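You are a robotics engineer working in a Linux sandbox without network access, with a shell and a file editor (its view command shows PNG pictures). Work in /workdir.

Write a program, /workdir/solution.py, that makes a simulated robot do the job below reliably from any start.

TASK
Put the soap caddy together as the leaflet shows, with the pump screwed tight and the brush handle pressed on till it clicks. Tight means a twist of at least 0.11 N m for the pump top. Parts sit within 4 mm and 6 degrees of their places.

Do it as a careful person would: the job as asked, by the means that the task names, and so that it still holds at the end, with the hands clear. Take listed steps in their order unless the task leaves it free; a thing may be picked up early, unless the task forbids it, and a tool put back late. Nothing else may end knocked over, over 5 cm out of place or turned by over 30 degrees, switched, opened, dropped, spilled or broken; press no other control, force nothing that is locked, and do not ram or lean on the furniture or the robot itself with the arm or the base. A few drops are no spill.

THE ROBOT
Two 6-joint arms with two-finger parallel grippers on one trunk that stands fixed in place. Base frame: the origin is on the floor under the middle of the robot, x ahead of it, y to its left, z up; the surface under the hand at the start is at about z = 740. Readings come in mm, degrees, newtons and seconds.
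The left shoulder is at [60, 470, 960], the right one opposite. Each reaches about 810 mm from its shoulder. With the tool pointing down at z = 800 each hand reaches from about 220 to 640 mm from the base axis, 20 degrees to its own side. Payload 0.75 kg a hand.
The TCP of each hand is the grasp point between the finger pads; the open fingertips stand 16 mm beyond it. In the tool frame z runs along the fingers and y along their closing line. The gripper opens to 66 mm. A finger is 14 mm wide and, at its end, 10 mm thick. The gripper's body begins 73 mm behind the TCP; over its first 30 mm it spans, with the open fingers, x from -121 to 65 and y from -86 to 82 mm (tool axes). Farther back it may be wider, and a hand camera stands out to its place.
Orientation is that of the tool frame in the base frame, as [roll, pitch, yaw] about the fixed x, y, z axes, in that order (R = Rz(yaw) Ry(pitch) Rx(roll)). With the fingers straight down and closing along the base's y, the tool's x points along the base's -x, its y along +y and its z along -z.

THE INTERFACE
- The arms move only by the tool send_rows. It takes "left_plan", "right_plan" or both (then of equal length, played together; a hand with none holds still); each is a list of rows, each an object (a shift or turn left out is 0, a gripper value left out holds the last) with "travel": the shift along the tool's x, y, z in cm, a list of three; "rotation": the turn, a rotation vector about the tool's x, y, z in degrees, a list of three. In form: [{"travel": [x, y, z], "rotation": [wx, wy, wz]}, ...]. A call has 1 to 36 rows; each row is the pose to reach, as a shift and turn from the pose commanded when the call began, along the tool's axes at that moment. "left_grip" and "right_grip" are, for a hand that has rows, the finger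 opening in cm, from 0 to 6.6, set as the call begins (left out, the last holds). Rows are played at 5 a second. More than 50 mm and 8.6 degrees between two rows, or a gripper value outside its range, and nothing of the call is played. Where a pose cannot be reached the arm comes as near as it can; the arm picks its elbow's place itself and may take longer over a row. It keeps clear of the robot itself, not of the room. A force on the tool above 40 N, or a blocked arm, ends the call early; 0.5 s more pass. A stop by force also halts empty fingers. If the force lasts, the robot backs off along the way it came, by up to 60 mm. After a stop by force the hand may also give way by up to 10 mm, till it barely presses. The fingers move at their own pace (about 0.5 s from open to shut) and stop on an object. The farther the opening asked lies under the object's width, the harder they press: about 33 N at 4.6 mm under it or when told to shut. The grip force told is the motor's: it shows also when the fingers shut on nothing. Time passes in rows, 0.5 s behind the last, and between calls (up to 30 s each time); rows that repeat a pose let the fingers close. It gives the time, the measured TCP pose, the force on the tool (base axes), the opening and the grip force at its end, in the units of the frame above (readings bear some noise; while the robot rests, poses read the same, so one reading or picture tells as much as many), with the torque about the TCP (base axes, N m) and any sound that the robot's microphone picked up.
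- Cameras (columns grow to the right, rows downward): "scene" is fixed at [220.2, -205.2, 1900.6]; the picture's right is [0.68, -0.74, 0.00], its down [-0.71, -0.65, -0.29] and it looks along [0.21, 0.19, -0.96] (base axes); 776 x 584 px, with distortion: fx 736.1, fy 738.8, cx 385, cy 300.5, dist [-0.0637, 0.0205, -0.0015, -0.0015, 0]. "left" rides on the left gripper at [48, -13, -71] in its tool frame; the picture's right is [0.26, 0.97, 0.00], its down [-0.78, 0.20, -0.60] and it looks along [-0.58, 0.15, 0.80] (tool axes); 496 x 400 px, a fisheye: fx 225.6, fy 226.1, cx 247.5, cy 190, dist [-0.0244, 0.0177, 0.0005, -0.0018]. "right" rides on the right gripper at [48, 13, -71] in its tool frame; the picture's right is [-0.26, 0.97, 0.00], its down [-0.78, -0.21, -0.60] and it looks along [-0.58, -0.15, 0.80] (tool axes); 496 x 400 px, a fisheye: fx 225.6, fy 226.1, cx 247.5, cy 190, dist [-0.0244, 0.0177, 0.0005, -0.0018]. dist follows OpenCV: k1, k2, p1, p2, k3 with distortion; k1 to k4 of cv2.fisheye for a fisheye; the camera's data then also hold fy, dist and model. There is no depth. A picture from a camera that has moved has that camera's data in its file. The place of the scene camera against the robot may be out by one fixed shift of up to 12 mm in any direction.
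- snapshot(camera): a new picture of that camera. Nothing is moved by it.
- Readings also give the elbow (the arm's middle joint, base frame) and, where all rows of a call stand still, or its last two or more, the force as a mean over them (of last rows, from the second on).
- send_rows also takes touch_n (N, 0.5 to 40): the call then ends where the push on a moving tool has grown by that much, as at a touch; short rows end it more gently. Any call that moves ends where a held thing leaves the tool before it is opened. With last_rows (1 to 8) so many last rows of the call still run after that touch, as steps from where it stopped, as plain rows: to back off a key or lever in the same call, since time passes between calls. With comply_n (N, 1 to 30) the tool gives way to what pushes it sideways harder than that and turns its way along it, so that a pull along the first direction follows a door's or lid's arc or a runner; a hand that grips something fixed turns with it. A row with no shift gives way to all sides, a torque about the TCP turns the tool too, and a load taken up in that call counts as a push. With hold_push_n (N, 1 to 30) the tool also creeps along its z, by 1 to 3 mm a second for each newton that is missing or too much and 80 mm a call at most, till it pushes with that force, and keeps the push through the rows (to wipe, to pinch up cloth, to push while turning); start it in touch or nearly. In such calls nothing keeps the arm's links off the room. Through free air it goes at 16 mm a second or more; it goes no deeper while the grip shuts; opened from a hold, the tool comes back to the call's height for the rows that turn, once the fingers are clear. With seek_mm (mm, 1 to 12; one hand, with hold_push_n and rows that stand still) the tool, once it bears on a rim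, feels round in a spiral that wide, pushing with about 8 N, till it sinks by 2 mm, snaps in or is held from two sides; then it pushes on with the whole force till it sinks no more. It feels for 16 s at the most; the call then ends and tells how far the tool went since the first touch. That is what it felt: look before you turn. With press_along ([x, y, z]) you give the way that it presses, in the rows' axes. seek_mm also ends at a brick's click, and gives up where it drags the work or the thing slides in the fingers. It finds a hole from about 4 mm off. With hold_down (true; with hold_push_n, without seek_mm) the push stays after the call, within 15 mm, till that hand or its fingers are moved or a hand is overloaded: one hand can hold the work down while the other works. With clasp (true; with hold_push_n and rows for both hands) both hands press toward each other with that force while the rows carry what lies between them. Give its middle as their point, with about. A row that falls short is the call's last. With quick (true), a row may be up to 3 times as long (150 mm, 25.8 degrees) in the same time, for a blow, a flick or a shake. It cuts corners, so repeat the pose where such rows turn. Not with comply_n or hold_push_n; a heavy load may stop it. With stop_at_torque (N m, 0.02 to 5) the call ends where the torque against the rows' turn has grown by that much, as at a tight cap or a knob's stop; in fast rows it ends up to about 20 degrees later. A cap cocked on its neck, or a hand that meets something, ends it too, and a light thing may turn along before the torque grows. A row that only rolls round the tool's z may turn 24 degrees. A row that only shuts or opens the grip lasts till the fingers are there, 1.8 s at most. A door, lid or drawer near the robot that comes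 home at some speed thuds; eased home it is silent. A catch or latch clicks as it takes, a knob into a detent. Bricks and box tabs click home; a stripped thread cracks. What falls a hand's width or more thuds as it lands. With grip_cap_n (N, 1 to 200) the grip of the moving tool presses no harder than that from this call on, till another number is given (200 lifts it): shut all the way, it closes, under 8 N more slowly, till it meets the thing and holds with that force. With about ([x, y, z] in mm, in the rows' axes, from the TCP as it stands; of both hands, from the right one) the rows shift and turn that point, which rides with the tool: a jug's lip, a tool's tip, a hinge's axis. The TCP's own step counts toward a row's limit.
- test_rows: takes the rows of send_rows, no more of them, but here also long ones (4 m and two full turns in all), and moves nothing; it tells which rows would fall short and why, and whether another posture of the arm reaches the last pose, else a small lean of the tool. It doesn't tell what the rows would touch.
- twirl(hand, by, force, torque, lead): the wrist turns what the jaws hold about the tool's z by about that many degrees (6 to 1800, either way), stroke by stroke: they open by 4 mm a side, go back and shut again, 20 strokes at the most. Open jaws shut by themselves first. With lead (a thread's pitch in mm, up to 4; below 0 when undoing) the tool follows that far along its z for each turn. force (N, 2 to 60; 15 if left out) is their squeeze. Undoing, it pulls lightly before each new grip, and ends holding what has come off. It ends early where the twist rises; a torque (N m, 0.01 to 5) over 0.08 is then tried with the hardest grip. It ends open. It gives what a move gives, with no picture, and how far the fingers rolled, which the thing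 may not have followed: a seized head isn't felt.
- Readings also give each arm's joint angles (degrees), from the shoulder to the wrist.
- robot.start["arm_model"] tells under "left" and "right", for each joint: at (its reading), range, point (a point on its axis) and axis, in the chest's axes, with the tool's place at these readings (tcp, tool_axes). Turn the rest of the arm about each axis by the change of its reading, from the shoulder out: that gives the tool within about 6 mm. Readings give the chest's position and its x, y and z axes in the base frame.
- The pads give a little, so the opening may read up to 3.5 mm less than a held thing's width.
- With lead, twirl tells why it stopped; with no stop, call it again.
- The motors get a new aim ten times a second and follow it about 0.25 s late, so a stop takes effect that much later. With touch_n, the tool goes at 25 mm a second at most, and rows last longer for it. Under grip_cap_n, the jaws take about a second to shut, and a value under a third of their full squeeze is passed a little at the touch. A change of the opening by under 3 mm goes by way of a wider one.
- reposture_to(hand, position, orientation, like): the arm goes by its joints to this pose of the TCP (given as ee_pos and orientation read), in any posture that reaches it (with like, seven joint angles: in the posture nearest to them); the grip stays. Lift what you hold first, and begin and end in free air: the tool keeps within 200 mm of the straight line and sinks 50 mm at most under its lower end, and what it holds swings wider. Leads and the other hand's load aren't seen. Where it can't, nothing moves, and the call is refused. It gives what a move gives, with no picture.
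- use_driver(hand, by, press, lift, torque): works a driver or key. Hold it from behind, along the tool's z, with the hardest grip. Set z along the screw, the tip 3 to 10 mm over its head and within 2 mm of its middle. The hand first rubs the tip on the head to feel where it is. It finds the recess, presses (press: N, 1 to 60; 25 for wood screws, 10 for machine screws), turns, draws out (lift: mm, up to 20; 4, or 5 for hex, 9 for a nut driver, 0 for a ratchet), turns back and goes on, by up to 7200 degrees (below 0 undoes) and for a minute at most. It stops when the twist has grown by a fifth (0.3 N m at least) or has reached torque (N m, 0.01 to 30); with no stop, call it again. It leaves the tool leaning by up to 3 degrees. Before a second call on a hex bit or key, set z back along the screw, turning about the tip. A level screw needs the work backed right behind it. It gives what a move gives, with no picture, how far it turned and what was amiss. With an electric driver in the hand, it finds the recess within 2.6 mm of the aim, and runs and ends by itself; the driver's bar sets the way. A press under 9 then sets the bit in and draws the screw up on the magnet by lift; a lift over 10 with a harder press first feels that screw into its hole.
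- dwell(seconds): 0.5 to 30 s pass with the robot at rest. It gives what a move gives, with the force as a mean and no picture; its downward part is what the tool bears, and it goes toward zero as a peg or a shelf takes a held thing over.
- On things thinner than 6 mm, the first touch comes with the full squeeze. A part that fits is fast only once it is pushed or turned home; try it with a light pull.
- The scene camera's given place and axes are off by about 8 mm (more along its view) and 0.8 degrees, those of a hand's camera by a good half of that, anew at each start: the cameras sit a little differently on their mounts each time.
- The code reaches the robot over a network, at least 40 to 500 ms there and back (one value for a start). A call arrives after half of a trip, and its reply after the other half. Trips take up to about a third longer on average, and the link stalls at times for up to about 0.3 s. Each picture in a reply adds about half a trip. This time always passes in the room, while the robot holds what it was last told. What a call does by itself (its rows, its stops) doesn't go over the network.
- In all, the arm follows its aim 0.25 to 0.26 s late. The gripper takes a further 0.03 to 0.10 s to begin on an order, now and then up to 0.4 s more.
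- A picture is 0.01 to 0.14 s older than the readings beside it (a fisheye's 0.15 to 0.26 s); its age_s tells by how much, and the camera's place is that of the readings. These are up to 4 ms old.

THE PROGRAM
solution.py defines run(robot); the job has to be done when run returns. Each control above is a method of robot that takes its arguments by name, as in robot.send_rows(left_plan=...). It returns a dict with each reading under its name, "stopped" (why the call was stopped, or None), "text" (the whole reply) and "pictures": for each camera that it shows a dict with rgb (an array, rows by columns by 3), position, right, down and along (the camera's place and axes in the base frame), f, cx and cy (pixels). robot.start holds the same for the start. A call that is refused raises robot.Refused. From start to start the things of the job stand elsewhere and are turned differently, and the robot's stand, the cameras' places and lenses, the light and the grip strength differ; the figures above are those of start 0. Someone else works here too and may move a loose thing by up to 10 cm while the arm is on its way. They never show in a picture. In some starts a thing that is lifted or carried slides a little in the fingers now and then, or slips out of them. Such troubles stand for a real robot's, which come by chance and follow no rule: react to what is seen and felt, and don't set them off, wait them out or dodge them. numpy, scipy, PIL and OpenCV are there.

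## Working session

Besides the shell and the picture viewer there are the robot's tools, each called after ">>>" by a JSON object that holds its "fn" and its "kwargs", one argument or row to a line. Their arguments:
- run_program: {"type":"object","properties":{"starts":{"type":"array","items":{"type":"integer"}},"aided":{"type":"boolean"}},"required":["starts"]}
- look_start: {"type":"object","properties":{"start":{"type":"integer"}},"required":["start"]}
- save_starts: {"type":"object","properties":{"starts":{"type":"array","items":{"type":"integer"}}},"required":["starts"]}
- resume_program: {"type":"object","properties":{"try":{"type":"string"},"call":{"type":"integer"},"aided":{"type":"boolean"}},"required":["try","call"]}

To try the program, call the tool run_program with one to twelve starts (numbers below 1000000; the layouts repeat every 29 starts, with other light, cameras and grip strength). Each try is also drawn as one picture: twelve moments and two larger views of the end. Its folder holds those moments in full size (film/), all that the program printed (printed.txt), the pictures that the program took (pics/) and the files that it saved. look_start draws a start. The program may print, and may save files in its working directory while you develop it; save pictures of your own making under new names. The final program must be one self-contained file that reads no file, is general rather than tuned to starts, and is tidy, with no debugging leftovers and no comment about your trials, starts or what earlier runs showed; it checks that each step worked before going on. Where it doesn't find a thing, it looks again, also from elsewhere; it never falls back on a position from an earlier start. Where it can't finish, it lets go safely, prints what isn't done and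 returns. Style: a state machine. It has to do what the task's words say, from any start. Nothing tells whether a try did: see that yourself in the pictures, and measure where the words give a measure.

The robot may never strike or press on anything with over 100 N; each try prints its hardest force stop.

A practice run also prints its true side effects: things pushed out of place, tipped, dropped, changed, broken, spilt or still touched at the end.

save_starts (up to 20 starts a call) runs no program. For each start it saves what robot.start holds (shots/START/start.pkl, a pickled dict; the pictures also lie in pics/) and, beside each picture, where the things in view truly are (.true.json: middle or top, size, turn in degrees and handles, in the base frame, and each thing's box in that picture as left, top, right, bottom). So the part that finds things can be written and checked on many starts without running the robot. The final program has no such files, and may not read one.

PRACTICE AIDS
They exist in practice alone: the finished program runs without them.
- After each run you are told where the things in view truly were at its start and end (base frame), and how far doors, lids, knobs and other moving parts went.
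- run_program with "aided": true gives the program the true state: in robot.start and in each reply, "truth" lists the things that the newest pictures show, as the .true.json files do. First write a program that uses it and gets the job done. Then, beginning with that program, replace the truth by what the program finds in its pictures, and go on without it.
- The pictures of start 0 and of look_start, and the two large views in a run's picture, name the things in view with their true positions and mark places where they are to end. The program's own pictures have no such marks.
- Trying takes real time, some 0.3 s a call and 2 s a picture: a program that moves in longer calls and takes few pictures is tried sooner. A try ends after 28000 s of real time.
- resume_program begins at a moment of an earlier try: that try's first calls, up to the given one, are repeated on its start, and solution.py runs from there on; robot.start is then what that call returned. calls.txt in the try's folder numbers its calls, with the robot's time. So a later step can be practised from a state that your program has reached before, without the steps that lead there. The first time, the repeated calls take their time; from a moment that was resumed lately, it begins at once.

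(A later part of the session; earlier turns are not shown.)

View /workdir/v/a.png

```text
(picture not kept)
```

```bash
cd /workdir; cat src/e_world.py
```

```text
from d_view import *
# ---------------------------------------------------------------- the estimate of the world

MOUNT = {"left": pose((48.0, -12.7, -70.0), from_vector((-31.15, -23.96, 72.45))),
         "right": pose((48.0, 12.8, -70.5), from_vector((-25.68, -33.37, 100.82)))}
# Independent causes of error in an arm's six joints and in its shoulder's place. The wrist is off by some degrees,
# but the fingertips only by some millimetres.
ARM_ERRORS = np.r_[[[-1.05, 0, 0, 3.7, 0, 0, 0, -3.7, 0], [0, 0, 0, 0, 2.2, 0, 7.1, 0, 0]], np.diag([0.3, 0.4, 0.45, 0.5, 0.5, 2.8, 2, 2, 2])]
JOINT_PLAY = np.array([0.2, 0.2, 0.25, 0.35, 0.35, 0.35])
PADS = pose(8 * UP)
PICTURE_ERROR = np.diag([0.08, 0.08, 0.08, 0.05, 0.05, 0.05]) ** 2
SURE_FIT, GOOD_FIT, FAIR_FIT = 0.75, 0.66, 0.58  # shares of a part's edges that the picture bears out

# How each part lies on the table: its poses at yaw 0, the yaws worth trying, and the doubt in its height and lean.
FLAT = (0.2, 0.2)
ANY_YAW, HALF_TURN = range(0, 360, 10), range(0, 180, 10)
RESTS = {"leaflet": ([I4], range(-105, -74, 3), (4.0, 1.5)), "dish": ([I4], ANY_YAW, FLAT), "frame": ([I4], HALF_TURN, FLAT),
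         "grid": ([I4], HALF_TURN, FLAT), "stand": ([I4], ANY_YAW, FLAT),
         "bottle": ([I4], [0], FLAT), "handle": ([I4], [0], FLAT), "head": ([I4], [0], FLAT),
         "rail": ([pose((0, 0, 4.0), rot_x(-87.9))], ANY_YAW, (0.7, 0.7)),
         "pump": ([pose((0, 0, 26.0), rot_y(98) @ rot_z(a)) for a in (-13, 193)], ANY_YAW, (5.0, 12.0))}
PARTITIONS = ("partition 1", "partition 2")
RESTS.update(dict.fromkeys(PARTITIONS, ([pose((0, 0, 2.5), rot_y(90 * u)) for u in SIDES], HALF_TURN, FLAT)))
REVERSIBLE = ("grid", "frame", *PARTITIONS)
PLACED = (*REVERSIBLE, "bottle", "pump", "head", "handle", "rail")


def resting(name, rest, xy, yaw):
    """The pose of a part that lies on the table in this way with its middle over xy."""
    M = pose((0, 0, TABLE), rot_z(yaw)) @ rest
    return shifted(M, [*(xy - apply(M, SHAPES[name].middle)[:2]), 0])


def upright(name, M):
    """The same pose, but the right way up if the part is alike at both ends."""
    middle = SHAPES[name].middle
    return M @ pose(middle, rot_x(180)) @ pose(-middle) if M[2, 2] < 0 and name in REVERSIBLE else M


def unlike(name, A, B):
    """How far the surface of a part at one pose strays from that at another."""
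    return SHAPES[name].distances(apply(inv(B) @ A, SHAPES[name].skin[:, :3])).max()


def distinct(name, poses, count):
    """The first so many of a part's poses that differ from each other."""
    found = []
    for M in poses:
        if len(found) < count and all(unlike(name, M, N) > 6 for N in found):
            found.append(M)
    return found


def spun(M, point, angles):
    """Pose M turned about the vertical through a point, by each of the angles."""
    return [pose(point, rot_z(a)) @ shifted(M, -point) for a in angles]


def camera_pose(cam):
    return pose(cam["position"], Rotation.from_matrix(np.column_stack([cam[k] for k in ("right", "down", "along")])).as_matrix())


class World:
    """A Kalman filter over the errors of both arms, of the cameras' mounts and of the parts' poses.

    Each part's pose is kept against its holder: the table (None), a hand or another part.
    """

    def __init__(self, scene):
        keys = ["scene"] + [(hand, k) for hand in HANDS for k in ("joints", "shoulder", "play", "mount")] + list(SHAPES)
        ends = np.cumsum([3 if key[-1] == "shoulder" else 6 for key in keys])
        self.block = dict(zip(keys, np.split(np.arange(ends[-1]), ends[:-1])))
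        self.x, self.P = np.zeros(ends[-1]), np.zeros((ends[-1], ends[-1]))
        self.scene = camera_pose(scene)
        self.base, self.holder, self.q, self.opening, self.lost = {}, {}, {}, {}, []
        self.forget("scene", [8, 8, 12, 0.7, 0.7, 0.7])
        for hand in HANDS:
            k = np.r_[self.block[hand, "joints"], self.block[hand, "shoulder"]]
            self.P[np.ix_(k, k)] = ARM_ERRORS.T @ ARM_ERRORS
            self.forget((hand, "play"), JOINT_PLAY)
            self.forget((hand, "mount"), [3.8, 3.0, 4.5, 0.3, 0.25, 0.3])
        self.gain = {camera: np.ones(3) for camera in ("scene", *HANDS)}
        self.random = np.random.default_rng(0)

    # -- bookkeeping

    @property
    def x(self):
        return self._x

    @x.setter
    def x(self, x):
        self._x = x
        SHOULDER.update({hand: SHOULDER_READ[hand] + x[self.block[hand, "shoulder"]] for hand in HANDS})

    def forget(self, key, sigma):
        k = self.block[key]
        self.x[k], self.P[k], self.P[:, k] = 0, 0, 0
        self.loosen(key, sigma)

    def loosen(self, key, sigma):
        """Adds doubt. A part turns about its middle or, in a hand, about the pads."""
        J = np.diag(np.array(sigma, float))
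        if self.holder.get(key) in HANDS:
            J[:3, 3:] = np.radians(np.cross(J[3:, 3:], apply(inv(PADS) @ self.base[key], SHAPES[key].middle))).T
        self.P[np.ix_(self.block[key], self.block[key])] += J @ J.T

    def put(self, name, M, holder, sigma):
        """Sets a part's pose (given in the base frame); sigma is its doubt along and about the holder's axes."""
        self.base[name], self.holder[name] = M if holder is None else inv(self.where(holder)) @ M, holder
        self.forget(name, sigma)
        self.lost = [n for n in self.lost if n != name]
        for partition, slot in zip(PARTITIONS, STAND_SLOTS):
            if name == "stand" and partition not in self.base:
                self.put(partition, M @ slot, name, [0.5, 1, 0.2, 0.5, 1.5, 1])

    def lose(self, name):
        """Enters a part as lost near where it was last."""
        self.put(name, self.where(name), None, [5] * 6)
        self.lost.append(name)

    def expect(self, name, M, sigma):
        """Takes in that a part lies at a pose in its holder's frame, within sigma."""
        k, middle, now = self.block[name], SHAPES[name].middle, inv(self.where(self.holder[name])) @ self.where(name)
        gain = self.P[:, k] @ np.linalg.inv(self.P[np.ix_(k, k)] + np.diag(sigma) ** 2)
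        self.x = self.x + gain @ np.r_[apply(M, middle) - apply(now, middle), to_vector(M[:3, :3] @ now[:3, :3].T)]
        self.P = self.P - gain @ self.P[k]

    def saved(self):
        return [v.copy() for v in (self.x, self.P, self.base, self.holder, self.lost)]

    def restore(self, saved):
        self.x, self.P, self.base, self.holder, self.lost = (v.copy() for v in saved)

    def swap(self, a, b):
        """Exchanges the names of two like parts."""
        order = np.arange(len(self.x))
        order[self.block[a]], order[self.block[b]] = self.block[b], self.block[a]
        self.x, self.P = self.x[order], self.P[np.ix_(order, order)]
        for table in (self.base, self.holder):
            table[a], table[b] = table[b], table[a]

    def read(self, hand, q, opening):
        """Takes an arm's readings; the play in its joints is known the less the farther they have moved."""
        if hand in self.q:
            moved = np.abs(q - self.q[hand])
            keep = np.exp(-(moved + 0.2 * moved.max()) / 40)
            k = self.block[hand, "play"]
            self.x[k] *= keep
            self.P[k] *= keep[:, None]
            self.P[:, k] *= keep
            self.loosen((hand, "play"), JOINT_PLAY * np.sqrt(1 - keep**2))
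        self.q[hand], self.opening[hand] = q, opening

    def joint_error(self, hand, x=None):
        x = self.x if x is None else x
        return x[self.block[hand, "joints"]] + x[self.block[hand, "play"]]

    def joints(self, hand, x=None):
        """An arm's true joint angles."""
        return self.q[hand] + self.joint_error(hand, x)

    def where(self, name, x=None):
        """The pose of a part or of a hand's tool."""
        x = self.x if x is None else x
        if name in HANDS:
            return shifted(forward(name, self.joints(name, x)), (x - self.x)[self.block[name, "shoulder"]])
        d, M, middle = x[self.block[name]], self.base[name], SHAPES[name].middle
        R = from_vector(d[3:]) @ M[:3, :3]
        M = pose(apply(M, middle) + d[:3] - R @ middle, R)
        return M if self.holder[name] is None else self.where(self.holder[name], x) @ M

    def mount(self, hand, x=None):
        d = (self.x if x is None else x)[self.block[hand, "mount"]]
        return pose(MOUNT[hand][:3, 3] + d[:3], from_vector(d[3:]) @ MOUNT[hand][:3, :3])

    def eye(self, camera, x=None):
        if camera == "scene":
            return self.scene @ nudge((self.x if x is None else x)[self.block["scene"]])
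        return self.where(camera, x) @ self.mount(camera, x)

    def shape(self, name):
        return finger_shape(round(4 * self.opening[name]) / 4) if name in HANDS else SHAPES[name]

    def riders(self, name):
        """All parts that move with this part or hand."""
        direct = [n for n in self.base if self.holder[n] == name]
        return direct + [n for d in direct for n in self.riders(d)]

    def held(self, hand):
        return next(iter(self.riders(hand)), None)

    def root(self, name):
        """The hand, or the part on the table, that carries a part."""
        return self.root(self.holder[name]) if self.holder.get(name) else name

    def known(self):
        """The parts that aren't lost."""
        gone = self.lost + [n for name in self.lost for n in self.riders(name)]
        return [n for n in self.base if n not in gone]

    def parts(self, without=(), x=None):
        """Shape and pose of the parts."""
        return [(SHAPES[n], self.where(n, x)) for n in self.known() if n not in without]

    def arm(self, hand, x=None):
        things = arm_things(hand, self.joints(hand, x), self.opening[hand])
        return [(shape, shifted(M, (self.where(hand, x) - things[0][1])[:3, 3])) for shape, M in things]

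    def scenery(self, camera, without=(), x=None):
        """All that can get into a camera's view."""
        return self.parts(without, x) + self.arms_in_view(camera, x)

    def arms_in_view(self, camera, x=None):
        return [thing for hand in HANDS for thing in self.arm(hand, x)[:1 if hand == camera else 4]]

    def causes(self, name):
        """The blocks of the state that a pose depends on."""
        if name is None:
            return []
        if name in HANDS:
            return [(name, "joints"), (name, "shoulder"), (name, "play")]
        return [name] + (self.causes(self.holder[name]) if name != "scene" else [])

    def linearised(self, function, keys, x):
        """A pose that depends on the state, and its rates of change in its own axes."""
        M, H = function(x), np.zeros((6, len(x)))
        back = inv(M)
        for i in np.concatenate([self.block[k] for k in set(keys)]):
            y = x.copy()
            y[i] += 1e-3
            D = (back @ function(y) - I4) / 1e-3
            H[:, i] = np.r_[D[:3, 3], np.degrees([D[2, 1], D[0, 2], D[1, 0]])]
        return M, H

    def seen_from(self, camera, name, x):
        """The pose of a thing's middle in a camera's frame, linearised."""
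        keys = self.causes(name) + self.causes(camera) + ([(camera, "mount")] if camera in HANDS else [])
        middle = pose(self.shape(name).middle)
        return self.linearised(lambda y: inv(self.eye(camera, y)) @ self.where(name, y) @ middle, keys, x)

    def doubt(self, name, point, other):
        """The covariance of a point of one thing, and of its turn, against another thing, in the first one's axes."""
        keys = self.causes(name) + self.causes(other)
        H = self.linearised(lambda y: inv(self.where(other, y)) @ self.where(name, y) @ pose(point), keys, self.x)[1]
        return H @ self.P @ H.T

    # -- looking

    def view(self, camera, cam):
        view = View(camera, cam, self.eye(camera), self.arms_in_view(camera), self.gain[camera])
        self.gain[camera] = view.gain
        return view

    def edges(self, view, name, x, reach):
        back = inv(self.eye(view.camera, x))
        things = [(shape, back @ M) for shape, M in self.scenery(view.camera, x=x)]
        return Edges(view, self.shape(name), back @ self.where(name, x), things, reach)

    def fit(self, view, name, guess=None):
        """Fits a thing's edges in a picture, from the estimate or from a guess at its pose.

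        Gives the share of its edges that were met, their length in pixels, and the state and covariance that follow.
        """
        x = self.x
        M, H = self.seen_from(view.camera, name, x)
        cloud = H @ self.P @ H.T + PICTURE_ERROR
        if guess is not None:
            aim = inv(self.eye(view.camera)) @ guess @ pose(self.shape(name).middle)
            share = np.linalg.inv(cloud + np.diag([2.0, 2, 2, 3, 3, 3]) ** 2)
            x, cloud = x + self.P @ H.T @ share @ between(M, aim), cloud - cloud @ share @ cloud
        for turn in range(3):
            M, H = self.seen_from(view.camera, name, x)
            spread, mean = H @ self.P @ H.T + PICTURE_ERROR, H @ (self.x - x)
            moves, blurs, reach = np.zeros((1, 6)), (1.0, 0.7, 0.5, 0.4), 4
            if turn == 0:
                rates = self.edges(view, name, x, 1).rates
                if len(rates) < 8:
                    return 0.0, 0.0, self.x, self.P
                wide = np.sqrt(np.percentile(np.einsum("ni,ij,nj->n", rates, cloud, rates), 80))
                reach = np.clip(3 * wide, 4, 30)
            edges = self.edges(view, name, x, reach)
            if edges.count < 8:
                return 0.0, 0.0, self.x, self.P
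            if turn == 0 and wide > 0.6:
                blur = np.clip(wide / 3, 0.8, 3.5)
                moves = self.random.multivariate_normal(np.zeros(6), 1.3 * cloud, int(np.clip(150 * wide, 100, 1200)), method="eigh")
                moves = np.r_[moves[np.argsort(-edges.worth(moves, blur))[:15]], np.zeros((1, 6))]
                blurs = np.geomspace(blur, 0.5, 7)
            trust = 1 / 12 if turn == 0 else 1 / (12 + edges.length.sum() / 20)
            moves, information = edges.settle(moves, mean, spread, blurs, trust)
            strain = np.einsum("ki,ij,kj->k", moves - mean, np.linalg.inv(spread), moves - mean)
            k = np.argmax(edges.worth(moves, 0.5) - strain / 2)
            x = self.x + self.P @ H.T @ np.linalg.solve(spread, moves[k] - mean)
        information = information[k]
        link = self.P @ H.T
        P = self.P - link @ np.linalg.solve(np.eye(6) + information @ spread, information) @ link.T
        self.last = (edges, moves[k], strain[k])  # DEV
        return edges.share(moves[k]), edges.length.sum(), x, (P + P.T) / 2

    def find_fingers(self, view):
        """Learns how a hand's camera sits from the dark outline of the fingers. Gives whether they fitted."""
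        hand, k = view.camera, self.block[view.camera, "mount"]
        points, along, _ = self.shape(hand).samples(np.zeros(3))
        back = inv(self.mount(hand))
        uv = project(view.cam, apply(back, points))
        normal = unit(project(view.cam, apply(back, points + 0.01 * along)) - uv)[:, ::-1] * [-1, 1]
< truncated lines 308-323 >
...he fit over if it is good. Gives the share of its edges that were met."""
        rates = self.edges(view, name, self.x, 1).rates
        if len(rates) < 8:
            return 0.0
        H = self.seen_from(view.camera, name, self.x)[1]
        guess, on_table = None, self.holder[name] is None
        if on_table and np.percentile(np.einsum("ni,ij,nj->n", rates, H @ self.P @ H.T, rates), 80) > 7**2:
            middle = apply(self.where(name), SHAPES[name].middle)
            score, guess = self.search(view, name, spun(self.where(name), middle, (-6, -3, 0, 3, 6)), 60)[0]
            if score < 0.25:
                return 0.0
        if on_table:
            height, lean = RESTS[name][2]
            self.loosen(name, [0.3, 0.3, height / 20, lean / 10, lean / 10, 0.2])
        share, length, x, P = self.fit(view, name, guess)
        self.note = f"{name} {share:.2f}/{self.last[2]:.0f}" if length else ""  # DEV
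        if share >= GOOD_FIT and length > 40:
            self.x, self.P = x, P
        return share * (length > 40)

    def shows(self, view, name):
        """Whether enough of a part should be in a picture to tell if it is there."""
        return self.edges(view, name, self.x, 1).telling.sum() > (60 if view.camera == "scene" else 130)

    def look(self, view, first=()):
        """Refines all parts that show well in a picture, the largest first. Gives how well each of them fitted."""
        size = {n: self.edges(view, n, self.x, 1).length.sum() for n in self.known() if n != "leaflet"}
        order = sorted((n for n in size if size[n] > 150 or n in first), key=lambda n: (n not in first, -size[n]))
        self.notes = []  # DEV
        shares = {}
        for name in order:
            self.note = name + " -"  # DEV
            shares[name] = self.refine(view, name)
            self.notes.append(self.note)  # DEV
        view.eye = self.eye(view.camera)
        return shares

    def look_all(self, views, names):
        """Looks at all pictures. A fit to wrong edges spoils those after it, so if a named part fits ill the other order is tried too.

        Gives the parts that were seen, and for each named part how well it fitted in the pictures that should show it.
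        """
        before, results = self.saved(), []
        for order in (views, views[::-1])[:len(views)]:
            self.restore(before)
            looks = {view: self.look(view, names) for view in order}
            named = {name: [looks[view].get(name, 0) for view in views if self.shows(view, name)] for name in names}
            seen = {name for look in looks.values() for name in look if look[name] >= GOOD_FIT}
            results.append((np.mean(sum(named.values(), []) or [0]), self.saved(), seen, named))
            if min(sum(named.values(), [1])) > 0.85:
                break
        _, state, seen, named = max(results, key=lambda result: result[0], default=(0, before, set(), {}))
        self.restore(state)
        return seen, named

    def colour_match(self, view, name):
        """How well a picture's colours suit a part, at points spread over what is in sight of it."""
        eye, M = self.eye(view.camera), self.where(name)
        points = apply(M, SHAPES[name].skin[:, :3])
        rays = unit(points - eye[:3, 3])
        far, what = cast_all([(SHAPES[name], M)], eye[:3, 3], rays)
        uv, seen = in_sight(view.cam, apply(inv(eye), points))
        seen &= far < cast_all(self.scenery(view.camera, [name]), eye[:3, 3], rays)[0]
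        col, row = np.rint(uv[seen]).astype(int).T
        return view.like[row, col, what[seen]]

    def credible(self, views, name):
        """Whether a loose part rests on something, and where a hand's camera has it in sight and sees its colours."""
        M, views = self.where(name), [view for view in views if view.camera in HANDS]
        lowest = apply(M, SHAPES[name].corners)[:, 2].min() - TABLE
        rests = -8 < lowest < 6 or lowest > 0 and clearance([(SHAPES[name], M)], self.parts([name] + self.riders(name)), 6) < 6
        return rests and sum(self.edges(view, name, self.x, 1).telling.sum() for view in views) > 60 \
            and np.concatenate([self.colour_match(view, name) for view in views]).mean() > 0.35

    def agreement(self, views, name):
        """The share of a part's edges that the pictures bear out, all in all."""
        shares, lengths = np.array([self.fit(view, name)[:2] for view in views]).T
        return shares @ lengths**0.5 / (np.sum(lengths**0.5) + 0.5)

    # -- searching

    def search(self, view, name, poses, radius, cell=2.0):
        """The poses, each moved over the table to where the colours of the part and its riders suit best."""
        group = [name] + self.riders(name)
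        shapes = [(SHAPES[n], inv(self.where(name)) @ self.where(n)) for n in group]
        return view.search(self.eye(view.camera), shapes, self.scenery(view.camera, group), poses, radius, cell)

    def find(self, view, name, spots, radius, least=FAIR_FIT):
        """Searches for a part that rests on the table near one of the spots, and keeps it if it is found."""
        rests, yaws, (height, lean) = RESTS[name]
        before, sigma = self.saved(), [25, 25, height, lean, lean, 10]
        self.put(name, I4, None, sigma)
        rough = [self.search(view, name, [resting(name, r, xy, a) for a in yaws], radius, 3.0)[0] for xy in spots for r in rests]
        rough = [M for score, M in sorted(rough, key=lambda f: -f[0])[:4] if score > 0.15]
        trials = []
        for M, flip in itertools.product(rough, (0, 180) if name in ("dish", "stand") else (0,)):
            middle = apply(M, SHAPES[name].middle)
            score, M = self.search(view, name, spun(M, middle, flip + np.arange(-9, 10, 3) if len(yaws) > 1 else [0]), 14)[0]
            if score > 0.2 and not any(norm(between(M, t[2])) < 5 for t in trials):
                self.put(name, M, None, sigma)
                share, length, x, P = self.fit(view, name, M)
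                trials.append((score + share * (length > 30), share, M, x, P))
        self.trials = sorted([t[:2] for t in trials])[::-1]  # DEV
        best = max(trials, key=lambda t: t[0], default=None)
        if best is None or best[0] < 1.08 or best[1] < least:
            self.restore(before)
            return False
        self.base[name], self.x, self.P = best[2:]
        self.loosen(name, [2, 2, height / 2, lean / 1.5, lean / 1.5, 2])
        return True

    def sighted(self, view, name, spots):
        """The pose in which a part seems to rest on the table, in a list that is empty if it doesn't show."""
        before = self.saved()
        poses = [self.where(name)] if self.find(view, name, spots, 95) else []
        self.restore(before)
        return poses

    def strayed(self, views, name):
        """The likeliest poses of a part that has slid between the fingers, or of the pump that has turned on its bottle."""
        M, holder = self.where(name), self.holder[name]
        plane, angles, reach = M, range(0, 360, 5), 4
        if holder in HANDS:
            plane, angles, reach = self.where(holder) @ PADS @ pose(R=rot_x(90)), both_ways(42, 3), 36
        poses = [plane @ pose(R=rot_z(a)) @ inv(plane) @ M for a in angles]
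        shifts = np.array([plane[:3, :2] @ xy for xy in itertools.product(both_ways(reach, 2), repeat=2) if np.hypot(*xy) < reach + 1])
        scores = sum(view.outline_match(SHAPES[name], poses, shifts, self.parts([name] + self.riders(name))) for view in views)
        best = zip(*np.unravel_index(np.argsort(-scores, axis=None)[:300], scores.shape))
        return distinct(name, (shifted(poses[i], shifts[j]) for i, j in best), 4)

    def aim_nozzle(self, views):
        """Turns the pump about its axis if the pictures show its nozzle better there; its round body says nothing about that."""
        M = self.where("pump")
        others, poses = self.parts(["pump"]) + [(PUMP_BODY, M)], [M @ pose(R=rot_z(a)) for a in range(0, 360, 3)]
        best = poses[sum(view.outline_match(NOZZLE, poses, np.zeros((1, 3)), others) for view in views).argmax()]

        def share(view, N):
            back = inv(view.eye)
            edges = Edges(view, NOZZLE, back @ N, [(shape, back @ T) for shape, T in others + view.arms + [(NOZZLE, N)]], 3)
            return edges.share(np.zeros(6)) if edges.count > 8 else 0.5

        now, then = (np.mean([share(view, N) for view in views]) for N in (M, best))
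        print("   nozzle", round(between(M, best)[5]), round(now, 2), round(then, 2))  # DEV
        if abs(between(M, best)[5]) > 5 and then > max(now + 0.15, GOOD_FIT):
            self.put("pump", best, "bottle", [0.5, 0.5, 0.7, 0.7, 0.7, 3])
            for view in views:
                self.refine(view, "pump")

    def hunt(self, views, name, low, high, cell):
        """The likeliest poses of a lost part, in any attitude, within a box: where the pictures agree on its colours."""
        skin, others = SHAPES[name].skin, self.parts([name] + self.riders(name))
        materials, kind = np.unique(skin[:, 3].astype(int), return_inverse=True)
        grid = np.stack(np.meshgrid(*(np.arange(a, b, cell) for a, b in zip(low, high)), indexing="ij"), -1)
        votes, seen = zip(*(view.evidence(grid.reshape(-1, 3), materials, others) for view in views))
        field = ((sum(votes) - 0.2) / (sum(seen)[:, None] + 0.5)).astype(np.float32).reshape(*grid.shape[:3], -1)
        field = np.pad(field, [(1, 1)] * 3 + [(0, 0)], constant_values=-1)
        soft = gaussian_filter(np.maximum(field, 0), [4 / cell] * 3 + [0], mode="constant") + 0.1 * field

        def score(field, middles, turns):
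            cells = (middles[:, None] + (skin[:, :3] - SHAPES[name].middle) @ turns.transpose(0, 2, 1) - low) / cell + 1.5
            return field[(*np.moveaxis(np.clip(cells.astype(int), 0, np.array(field.shape[:3]) - 1), -1, 0), kind)].mean(1)

        count, random = 3000, self.random
        level = np.array([1, 1, 1] if name in PLACED else [0, 0, 1])
        weight = np.maximum(soft[1:-1, 1:-1, 1:-1].max(3).ravel(), 0).astype(float) ** 2 + 1e-12
        angles = random.uniform(0, 360, (count, 3))
        angles[::2, :2] = np.round(angles[::2, :2] / 90) * 90
        turns = Rotation.from_euler("xyz", angles * level, degrees=True).as_matrix()
        on_skin = skin[random.integers(len(skin), size=count), :3] - SHAPES[name].middle
        middles = grid.reshape(-1, 3)[random.choice(len(weight), count, p=weight / weight.sum())] - np.einsum("nij,nj->ni", turns, on_skin)
        for step, size in enumerate(np.geomspace(14, 1.0, 9)):
            stage = soft if step < 6 else field
            scores = score(stage, middles, turns)
            keep = np.argsort(-scores)[:max(60, count >> step)]
            middles, turns, scores = middles[keep], turns[keep], scores[keep]
            for _ in range(5 + 5 * step):
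                shift, turn = random.normal(0, size, (2, len(keep), 3)) * random.uniform(0, 1, (2, len(keep), 1))
                turned = Rotation.from_rotvec(turn * level * 1.3 / SHAPES[name].radius).as_matrix() @ turns
                tried = score(stage, middles + shift, turned)
                better = tried > scores
                middles[better], turns[better], scores[better] = (middles + shift)[better], turned[better], tried[better]
        return distinct(name, [upright(name, pose(middles[k], turns[k]) @ pose(-SHAPES[name].middle)) for k in np.argsort(-scores)], 5)

    def leads(self, views, name, spots):
        """The spots of a grid over the table, the most promising first: where a lost part's main colour shows, then what is hidden."""
        points, others = spots.reshape(-1, 3), self.parts([name] + self.riders(name))
        material = np.bincount(SHAPES[name].skin[:, 3].astype(int)).argmax()
        votes, seen = zip(*(view.evidence(points, [material], others) for view in views))
        above = points.mean(0) + 9000 * UP
        covered = cast_all(others, above, unit(points - above))[0] < norm(points - above) + 6
        promise = gaussian_filter(np.where(covered, -1, (sum(votes)[:, 0] - 0.2) / (sum(seen) + 0.5)).reshape(spots.shape[:2]), 2).ravel()
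        while promise.max() > -1:
            best = points[promise.argmax()]
            promise[norm(points - best) < 70] = -1
            yield best

    def adopt(self, views, name, poses, holder, sigma, least):
        """Fits a part in the pictures from each of the poses, and keeps the best if that share of its edges is met."""
        before = self.saved()
        best = least, before
        self.trials = []  # DEV
        for M in poses:
            self.restore(before)
            self.put(name, M, holder, sigma)
            for view in views:
                share, _, x, P = self.fit(view, name)
                if share > 0.45:
                    self.x, self.P = x, P
            share = self.agreement(views, name) * (holder is not None or self.credible(views, name))
            self.trials.append(round(float(share), 2))  # DEV
            if share > best[0]:
                best = share, self.saved()
        self.restore(best[1])
        print("   adopt", name, self.trials, name in self.base and between(poses[0], self.where(name)))  # DEV
        return best[1] is not before

    def search_around(self, views, name, M, least):
        """Searches for a part in any attitude around a pose. Gives whether it was found."""
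        middle, reach = apply(M, SHAPES[name].middle)[:2], SHAPES[name].radius + 70
        poses = self.hunt(views, name, np.r_[middle - reach, TABLE], np.r_[middle + reach, TABLE + 175], 4)
        poses += [N for view in views if view.camera in HANDS for N in self.sighted(view, name, [middle])]
        return self.adopt(views, name, [M] + poses, None, [4, 4, 4, 6, 6, 6], least)

    def regain(self, views, name):
        """Searches around for a part that doesn't fit where it was. Gives whether it was found."""
        M, holder, root = self.where(name), self.holder[name], self.root(name)
        if holder in (*HANDS, "bottle"):
            sigma, now = [2, 1.5, 2, 4, 4, 4], self.agreement(views, name)
            found = self.adopt(views[::-1], name, [M], holder, sigma, max(now + 0.05, 0.85)) \
                or self.adopt(views, name, [M] + self.strayed(views, name), holder, sigma, max(now + 0.08, GOOD_FIT)) or now > FAIR_FIT
            if found or holder in HANDS:
                return found
        if holder is None and any(self.find(view, name, [apply(M, SHAPES[name].middle)[:2]], 130, 0.75) for view in views):
            return True
        if holder and root in self.known() and all(self.refine(view, root) < GOOD_FIT for view in views) and self.regain(views, root):
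            M = self.where(name)
        return self.adopt(views, name, [M], holder, [3] * 6, 0.75) or len(views) > 1 and self.search_around(views, name, M, SURE_FIT) \
            or self.adopt(views, name, [M], holder, [3] * 6, FAIR_FIT)
```

```bash
cd /workdir; cat src/g_arm.py
```

```text
from f_plan import *
# ---------------------------------------------------------------- moving and looking

STIFFNESS = np.array([3.5, 3.8, 3.8, 3.2, 3.8, 0.19])  # of the joints, N m a degree
RUN_UP = np.array([0.5, 0.6, 0.7, 0.7, 0.7, 0.7])
EMPTY, FIRM = 1.5, 5.0  # fingers that hold something are wider apart and press harder than this


class Trouble(Exception):
    """Something didn't go as planned."""


def tool_read(reading, hand):
    R = Rotation.from_euler("xyz", reading[f"{hand}_orientation"], degrees=True).as_matrix()
    return pose(reading[f"{hand}_ee_pos"] + SHOULDER[hand] - SHOULDER_READ[hand], R)


def joints_read(reading, hand):
    """An arm's joint angles; the tool's pose tells them more finely than their own reading."""
    q = np.array(reading[f"{hand}_joint angles"])[[0, 1, 3, 4, 5, 6]] * JOINT_SIGN[hand]
    fine = inverse(hand, tool_read(reading, hand), q)
    return fine if fine is not None and np.abs(fine - q).max() < 0.3 else q


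def dead_band(hand, q):
    """The middle and the half width of the range in which each joint rests off its command."""
    elbow, wrist, M = arm_links(hand, q)
    out, fore = rot_z(q[0])[:, 0], rot_z(q[0]) @ rot_y(q[1] + q[2]) @ rot_z(q[3])
    upper, lower, tool = (elbow - SHOULDER[hand]) @ out / 300, (wrist - elbow) @ out / 300, M[:3, 2] @ out
    load, weight = 0.6 * upper + 0.4 * lower + 0.1 * tool, np.cross(UP, M[:3, 2])
    middle = np.array([0, 1.55 * load, 0.38 * (lower + 0.25 * tool), 0.6 * weight @ fore[:, 2], 0.23 * weight @ fore[:, 1], 0])
    return middle, np.array([0.17, 0.1 + 0.9 * abs(load), 0.37, 0.2, 0.2, 0.16])


class Friction:
    """Learns by how much an arm's dead bands are shifted and widened, from where its joints come to rest."""

    def __init__(self, hand):
        self.hand = hand
        self.x, self.P = np.r_[np.zeros(6), np.ones(6)], np.diag([0.3] * 6 + [0.2] * 6) ** 2

    def band(self, q):
        middle, half = dead_band(self.hand, q)
        return middle + self.x[:6], half * self.x[6:]

    def drift(self, sigma):
        self.P[:6, :6] += np.diag(sigma * np.array([0.6, 1, 1, 1, 1, 1])) ** 2

    def learn(self, q, command, way):
        """Takes in a posture that the joints slid into, each in its way (0 for one that didn't)."""
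        middle, half = self.band(q)
        slid = way != 0
        H = np.c_[np.eye(6), -np.diag(way * dead_band(self.hand, q)[1])][slid]
        scatter = np.linalg.pinv(jacobian(self.hand, q, forward(self.hand, q)[:3, 3]), 0.01) * ([0.35] * 3 + [0.12] * 3)
        spread = H @ self.P @ H.T + (scatter @ scatter.T + 0.06**2 * np.eye(6))[np.ix_(slid, slid)]
        miss = (q - command - middle + way * half)[slid]
        if slid.any() and np.minimum(np.abs(miss), np.abs(miss + self.x[:6][slid])).max() < 1.5:
            gain = self.P @ H.T @ np.linalg.inv(spread)
            self.x, self.P = self.x + gain @ miss, self.P - gain @ H @ self.P


def eased(points, hand, pace):
    """Rows along a path of joint angles: at most pace mm a row, starting and ending gently."""
    points = np.vstack([np.linspace(a, b, 2 + int(np.abs(b - a).max() / 3)) for a, b in zip(points, points[1:])])
    poses = [forward(hand, q) for q in points]
    steps = [between(a, b) for a, b in zip(poses, poses[1:])]
    length = np.r_[0, np.cumsum([max(norm(d[:3]), 4.2 * norm(d[3:]), 3.5 * np.abs(b - a).max(), 1e-6)
                                 for d, a, b in zip(steps, points, points[1:])])]
    marks = [0.0]
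    while marks[-1] < length[-1] - 0.01:
        left = length[-1] - marks[-1]
        marks.append(marks[-1] + min(pace, 6 + marks[-1], 1.0 + 0.5 * left, left))
    return np.column_stack([np.interp(marks[1:] or marks, length, c) for c in points.T])


class Rig:
    """Moves the arms to true poses, leading each joint by its friction, and feeds what is read and seen to the estimate."""

    def __init__(self, robot):
        self.robot, self.world = robot, World(robot.start["pictures"]["scene"])
        self.planner = Planner(self.world)
        self.friction = {hand: Friction(hand) for hand in HANDS}
        self.clicks = 0
        self.take(robot.start)
        self.command = {hand: self.world.q[hand] - dead_band(hand, self.world.q[hand])[0] for hand in HANDS}

    def take(self, reading):
        self.reading = reading
        self.clicks += any(sound in str(reading.get("heard")) for sound in ("snap", "click"))
        for hand in HANDS:
            self.world.read(hand, joints_read(reading, hand), reading[f"{hand}_gripper_width"])

    def send(self, hand, commands, **options):
        """Plays rows of commanded joint angles."""
        rows = []
        for a, b in zip([self.command[hand], *commands], commands):
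            d = between(forward(hand, a), forward(hand, b))
            rows += list(np.linspace(a, b, 2 + int(max(norm(d[:3]) / 48, norm(d[3:]) / 8.3)))[1:])
        for first in range(0, len(rows), 36):
            back = inv(forward(hand, self.command[hand]))
            steps = [back @ forward(hand, q) for q in rows[first:first + 36]]
            plan = [{"travel": (D[:3, 3] / 10).tolist(), "rotation": to_vector(D[:3, :3]).tolist()} for D in steps]
            try:
                self.take(self.robot.send_rows(**{f"{hand}_plan": plan}, **options))
            except self.robot.Refused as refusal:
                raise Trouble(f"the {hand} arm's move was refused: {refusal}") from refusal
            stopped, short = self.reading["stopped"], "out of reach" in self.reading["text"]
            self.command[hand] = rows[first:first + 36][-1]
            if stopped or short or np.abs(self.world.q[hand] - self.command[hand]).max() > 8:
                self.command[hand] = self.world.q[hand] - (0 if stopped else self.friction[hand].band(self.world.q[hand])[0])
                self.friction[hand].drift(0.5)
                raise Trouble(f"the {hand} arm " + (f"stopped: {stopped}" if stopped else "fell short"))
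            if self.world.held(hand) and not self.gripping(hand):
                raise Trouble(f"the {self.world.held(hand)} has left the fingers")

    def play(self, hand, postures, touching=False, pushes=0.0, at_point=FINGERTIP, **options):
        """Goes through postures (true joint angles), one a row. A joint that has hardly to move is left to stick.

        pushes are the newtons with which a point of the tool is to bear down in each row.
        """
        friction, start = self.friction[hand], self.world.q[hand]
        at, way, run, commands = start.copy(), np.zeros(6), np.zeros(6), []
        for true, push in zip(postures, np.broadcast_to(pushes, len(postures))):
            q = true - self.world.joint_error(hand)
            step = q - at
            onward = step * way > 0
            going = onward | (np.abs(step) > 0.12)
            run[going] = (onward * run + np.abs(step))[going]
            way[going], at[going] = np.sign(step)[going], q[going]
            middle, half = friction.band(q)
            torque = -push * np.degrees(jacobian(hand, true, apply(forward(hand, true), at_point))[2]) / 1000
            commands.append(at - middle + way * half + torque / STIFFNESS)
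        self.send(hand, commands, **options)
        friction.drift(np.clip(0.01 * np.abs(at - start).max(), 0.02, 0.25))
        self.note = self.world.q[hand] - at, way * (run > 0.4)  # DEV
        if not touching:
            friction.learn(self.world.q[hand], commands[-1], way * (run > 0.4))

    def posture(self, hand, M):
        q = inverse(hand, M, self.world.joints(hand))
        if q is None or (q < JOINT_MIN - [5, 5, 10, 5, 5, 5]).any() or (q > JOINT_MAX + 5).any():
            raise Trouble(f"the {hand} arm doesn't reach")
        return q

    def line(self, hand, M, pace=12, **options):
        """Moves the tool straight to a pose."""
        start = self.world.where(hand)
        d = between(start, M)
        way = [self.posture(hand, start @ nudge(f * d)) for f in np.linspace(0, 1, 2 + int(norm(d[:3]) / 12))]
        self.play(hand, eased(way, hand, pace), **options)

    def press(self, hand, M, force, point):
        """Takes the tool to a pose where it is in touch, and lets a point of it (in its frame) bear down with a force."""
        postures = eased([self.world.joints(hand), self.posture(hand, M)], hand, 4)
        pushes = np.r_[np.zeros(len(postures)), np.linspace(0, force, 2 + int(force / 4))[1:], force, force]
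        self.play(hand, postures[np.minimum(np.arange(len(pushes)), len(postures) - 1)], True, pushes, point)

    def arrive(self, hand, M, point, along, within, tries=3):
        """Brings the tool to a pose from which it will go along a direction, till a point (in its frame) is within so many mm.

        A joint at rest jumps when it breaks free, so all of them take a short run-up, as much along that direction as may be.
        """
        q = self.posture(hand, M)
        J = jacobian(hand, q, apply(M, point))
        sideways = I3 - np.outer(along, along)
        ahead = np.linalg.pinv(J, 0.01) @ np.r_[6 * along, 0, 0, 0]
        runs = [np.where(np.abs(ahead) > 0.2, np.sign(ahead), signs) * np.maximum(np.abs(ahead), RUN_UP)
                for signs in itertools.product(SIDES, repeat=6)]
        run = min(runs, key=lambda r: norm(sideways @ J[:3] @ r) - 0.5 * along @ J[:3] @ r)
        for passable in [0] * tries + [4.5, 4.5, 6]:
            now = self.world.where(hand)
            miss = apply(now, point) - apply(M, point)
            there = norm(sideways @ miss) < within and abs(miss @ along) < 1 + within and norm(between(now, M)[3:]) < 0.3 + 0.2 * within
            if there or norm(miss) < passable:
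                return
            start = eased([self.world.joints(hand), q - run], hand, 10)
            self.play(hand, np.r_[start[:max(1, len(start) - 3)], [q - f * run for f in (1, 1, 0.6, 0.3, 0.13, 0.04, 0)]])
            print("    arrive", apply(self.world.where(hand), point) - apply(M, point), self.note[0] * 10)  # DEV
        self.friction[hand] = Friction(hand)
        raise Trouble(f"the {hand} arm is held up")

    def travel(self, hand, q, opening=None):
        """Takes an arm to a posture by a clear way; the other arm makes room if it has to and can."""
        if q is None:
            raise Trouble(f"the {hand} arm doesn't reach")
        way = self.planner.route(hand, q, opening)
        if way is None and not self.world.held(other(hand)) and not self.parked(other(hand)):
            for arm in (other(hand), hand, other(hand)):
                if not self.parked(other(hand)):
                    self.make_room(arm)
            way = self.planner.route(hand, q, opening)
        if way is None and self.world.held(hand):
            way = self.planner.route(hand, q, opening, over_table=False)
        if way is None:
            raise Trouble(f"the {hand} arm has no clear way")
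        self.play(hand, eased([self.world.joints(hand), *way], hand, 30), **({} if opening is None else {f"{hand}_grip": opening / 10}))

    def make_room(self, hand):
        """Parks an arm if it has a clear way."""
        way = None if self.parked(hand) else self.planner.route(hand, self.planner.home[hand])
        if way:
            self.play(hand, eased([self.world.joints(hand), *way], hand, 30))

    def gripping(self, hand):
        return self.world.opening[hand] > EMPTY and self.reading[f"{hand}_grip_force"] > FIRM

    def parked(self, hand):
        return np.abs(self.world.joints(hand) - self.planner.home[hand]).max() < 5

    def park(self, *hands):
        for hand in hands:
            if not self.parked(hand) and not self.world.held(hand):
                self.travel(hand, self.planner.home[hand])

    def withdraw(self, hand, opening, distance=STANDOFF):
        """Opens the fingers and draws them straight back, as far as the arm goes."""
        self.relax(hand)
        self.fingers(hand, opening)
        ends = (backed(self.world.where(hand), f * distance) for f in (1, 0.75, 0.5, 0.25, 0))
        self.line(hand, next((M for M in ends if strain(inverse(hand, M)) < np.inf), self.world.where(hand)), 8)

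    def relax(self, hand):
        """Lets an arm stop pushing."""
        self.play(hand, np.array([self.world.joints(hand)]), touching=True)

    def fingers(self, hand, opening, **options):
        self.send(hand, [self.command[hand]], **{f"{hand}_grip": float(min(opening, WIDE)) / 10}, **options)
        return self.world.opening[hand]

    def views(self, *cameras):
        pictures = [self.robot.snapshot(camera=camera)["pictures"][camera] for camera in cameras]
        return [self.world.view(camera, cam) for camera, cam in zip(cameras, pictures)]

    def observe(self, views, *names):
        """Refines the estimate with pictures and gives the parts that were seen.

        A named part that should show but doesn't fit is searched for; if that fails, it is lost.
        """
        world = self.world
        seen, named = world.look_all(views, names)
        for name, shares in named.items():
            if shares and (min(shares) < SURE_FIT if world.holder[name] in (*HANDS, "bottle") else name not in seen):
                if not world.regain(views, name):
                    world.lost.append(name)
                    raise Trouble(f"the {name} isn't where it should be")
                seen.add(name)
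        if "pump" in names and world.holder["pump"] == "bottle":
            world.aim_nozzle(views)
        return seen

    def look(self, cameras, *names):
        return self.observe(self.views(*cameras), *names)

    def look_around(self, name, M, shun):
        """Pictures of a part at a pose by the free hands, from postures unlike those in shun, to which they are added."""
        middle, cameras, keep_off = apply(M, SHAPES[name].middle), [], [(SHAPES[name], M)]
        for hand in sorted(HANDS, key=lambda hand: norm(SHOULDER[hand] - middle)):
            q = None if self.world.held(hand) else self.planner.viewpoint(hand, keep_off[-1:], middle, keep_off, shun)
            if q is not None and (not cameras or self.planner.route(hand, q, WIDE)):
                self.travel(hand, q, WIDE)
                cameras.append(hand)
                shun.append(q)
            if hand in cameras or self.world.held(hand):
                keep_off = self.planner.moving(hand, self.world.joints(hand)) + keep_off
        return self.views(*cameras)
```

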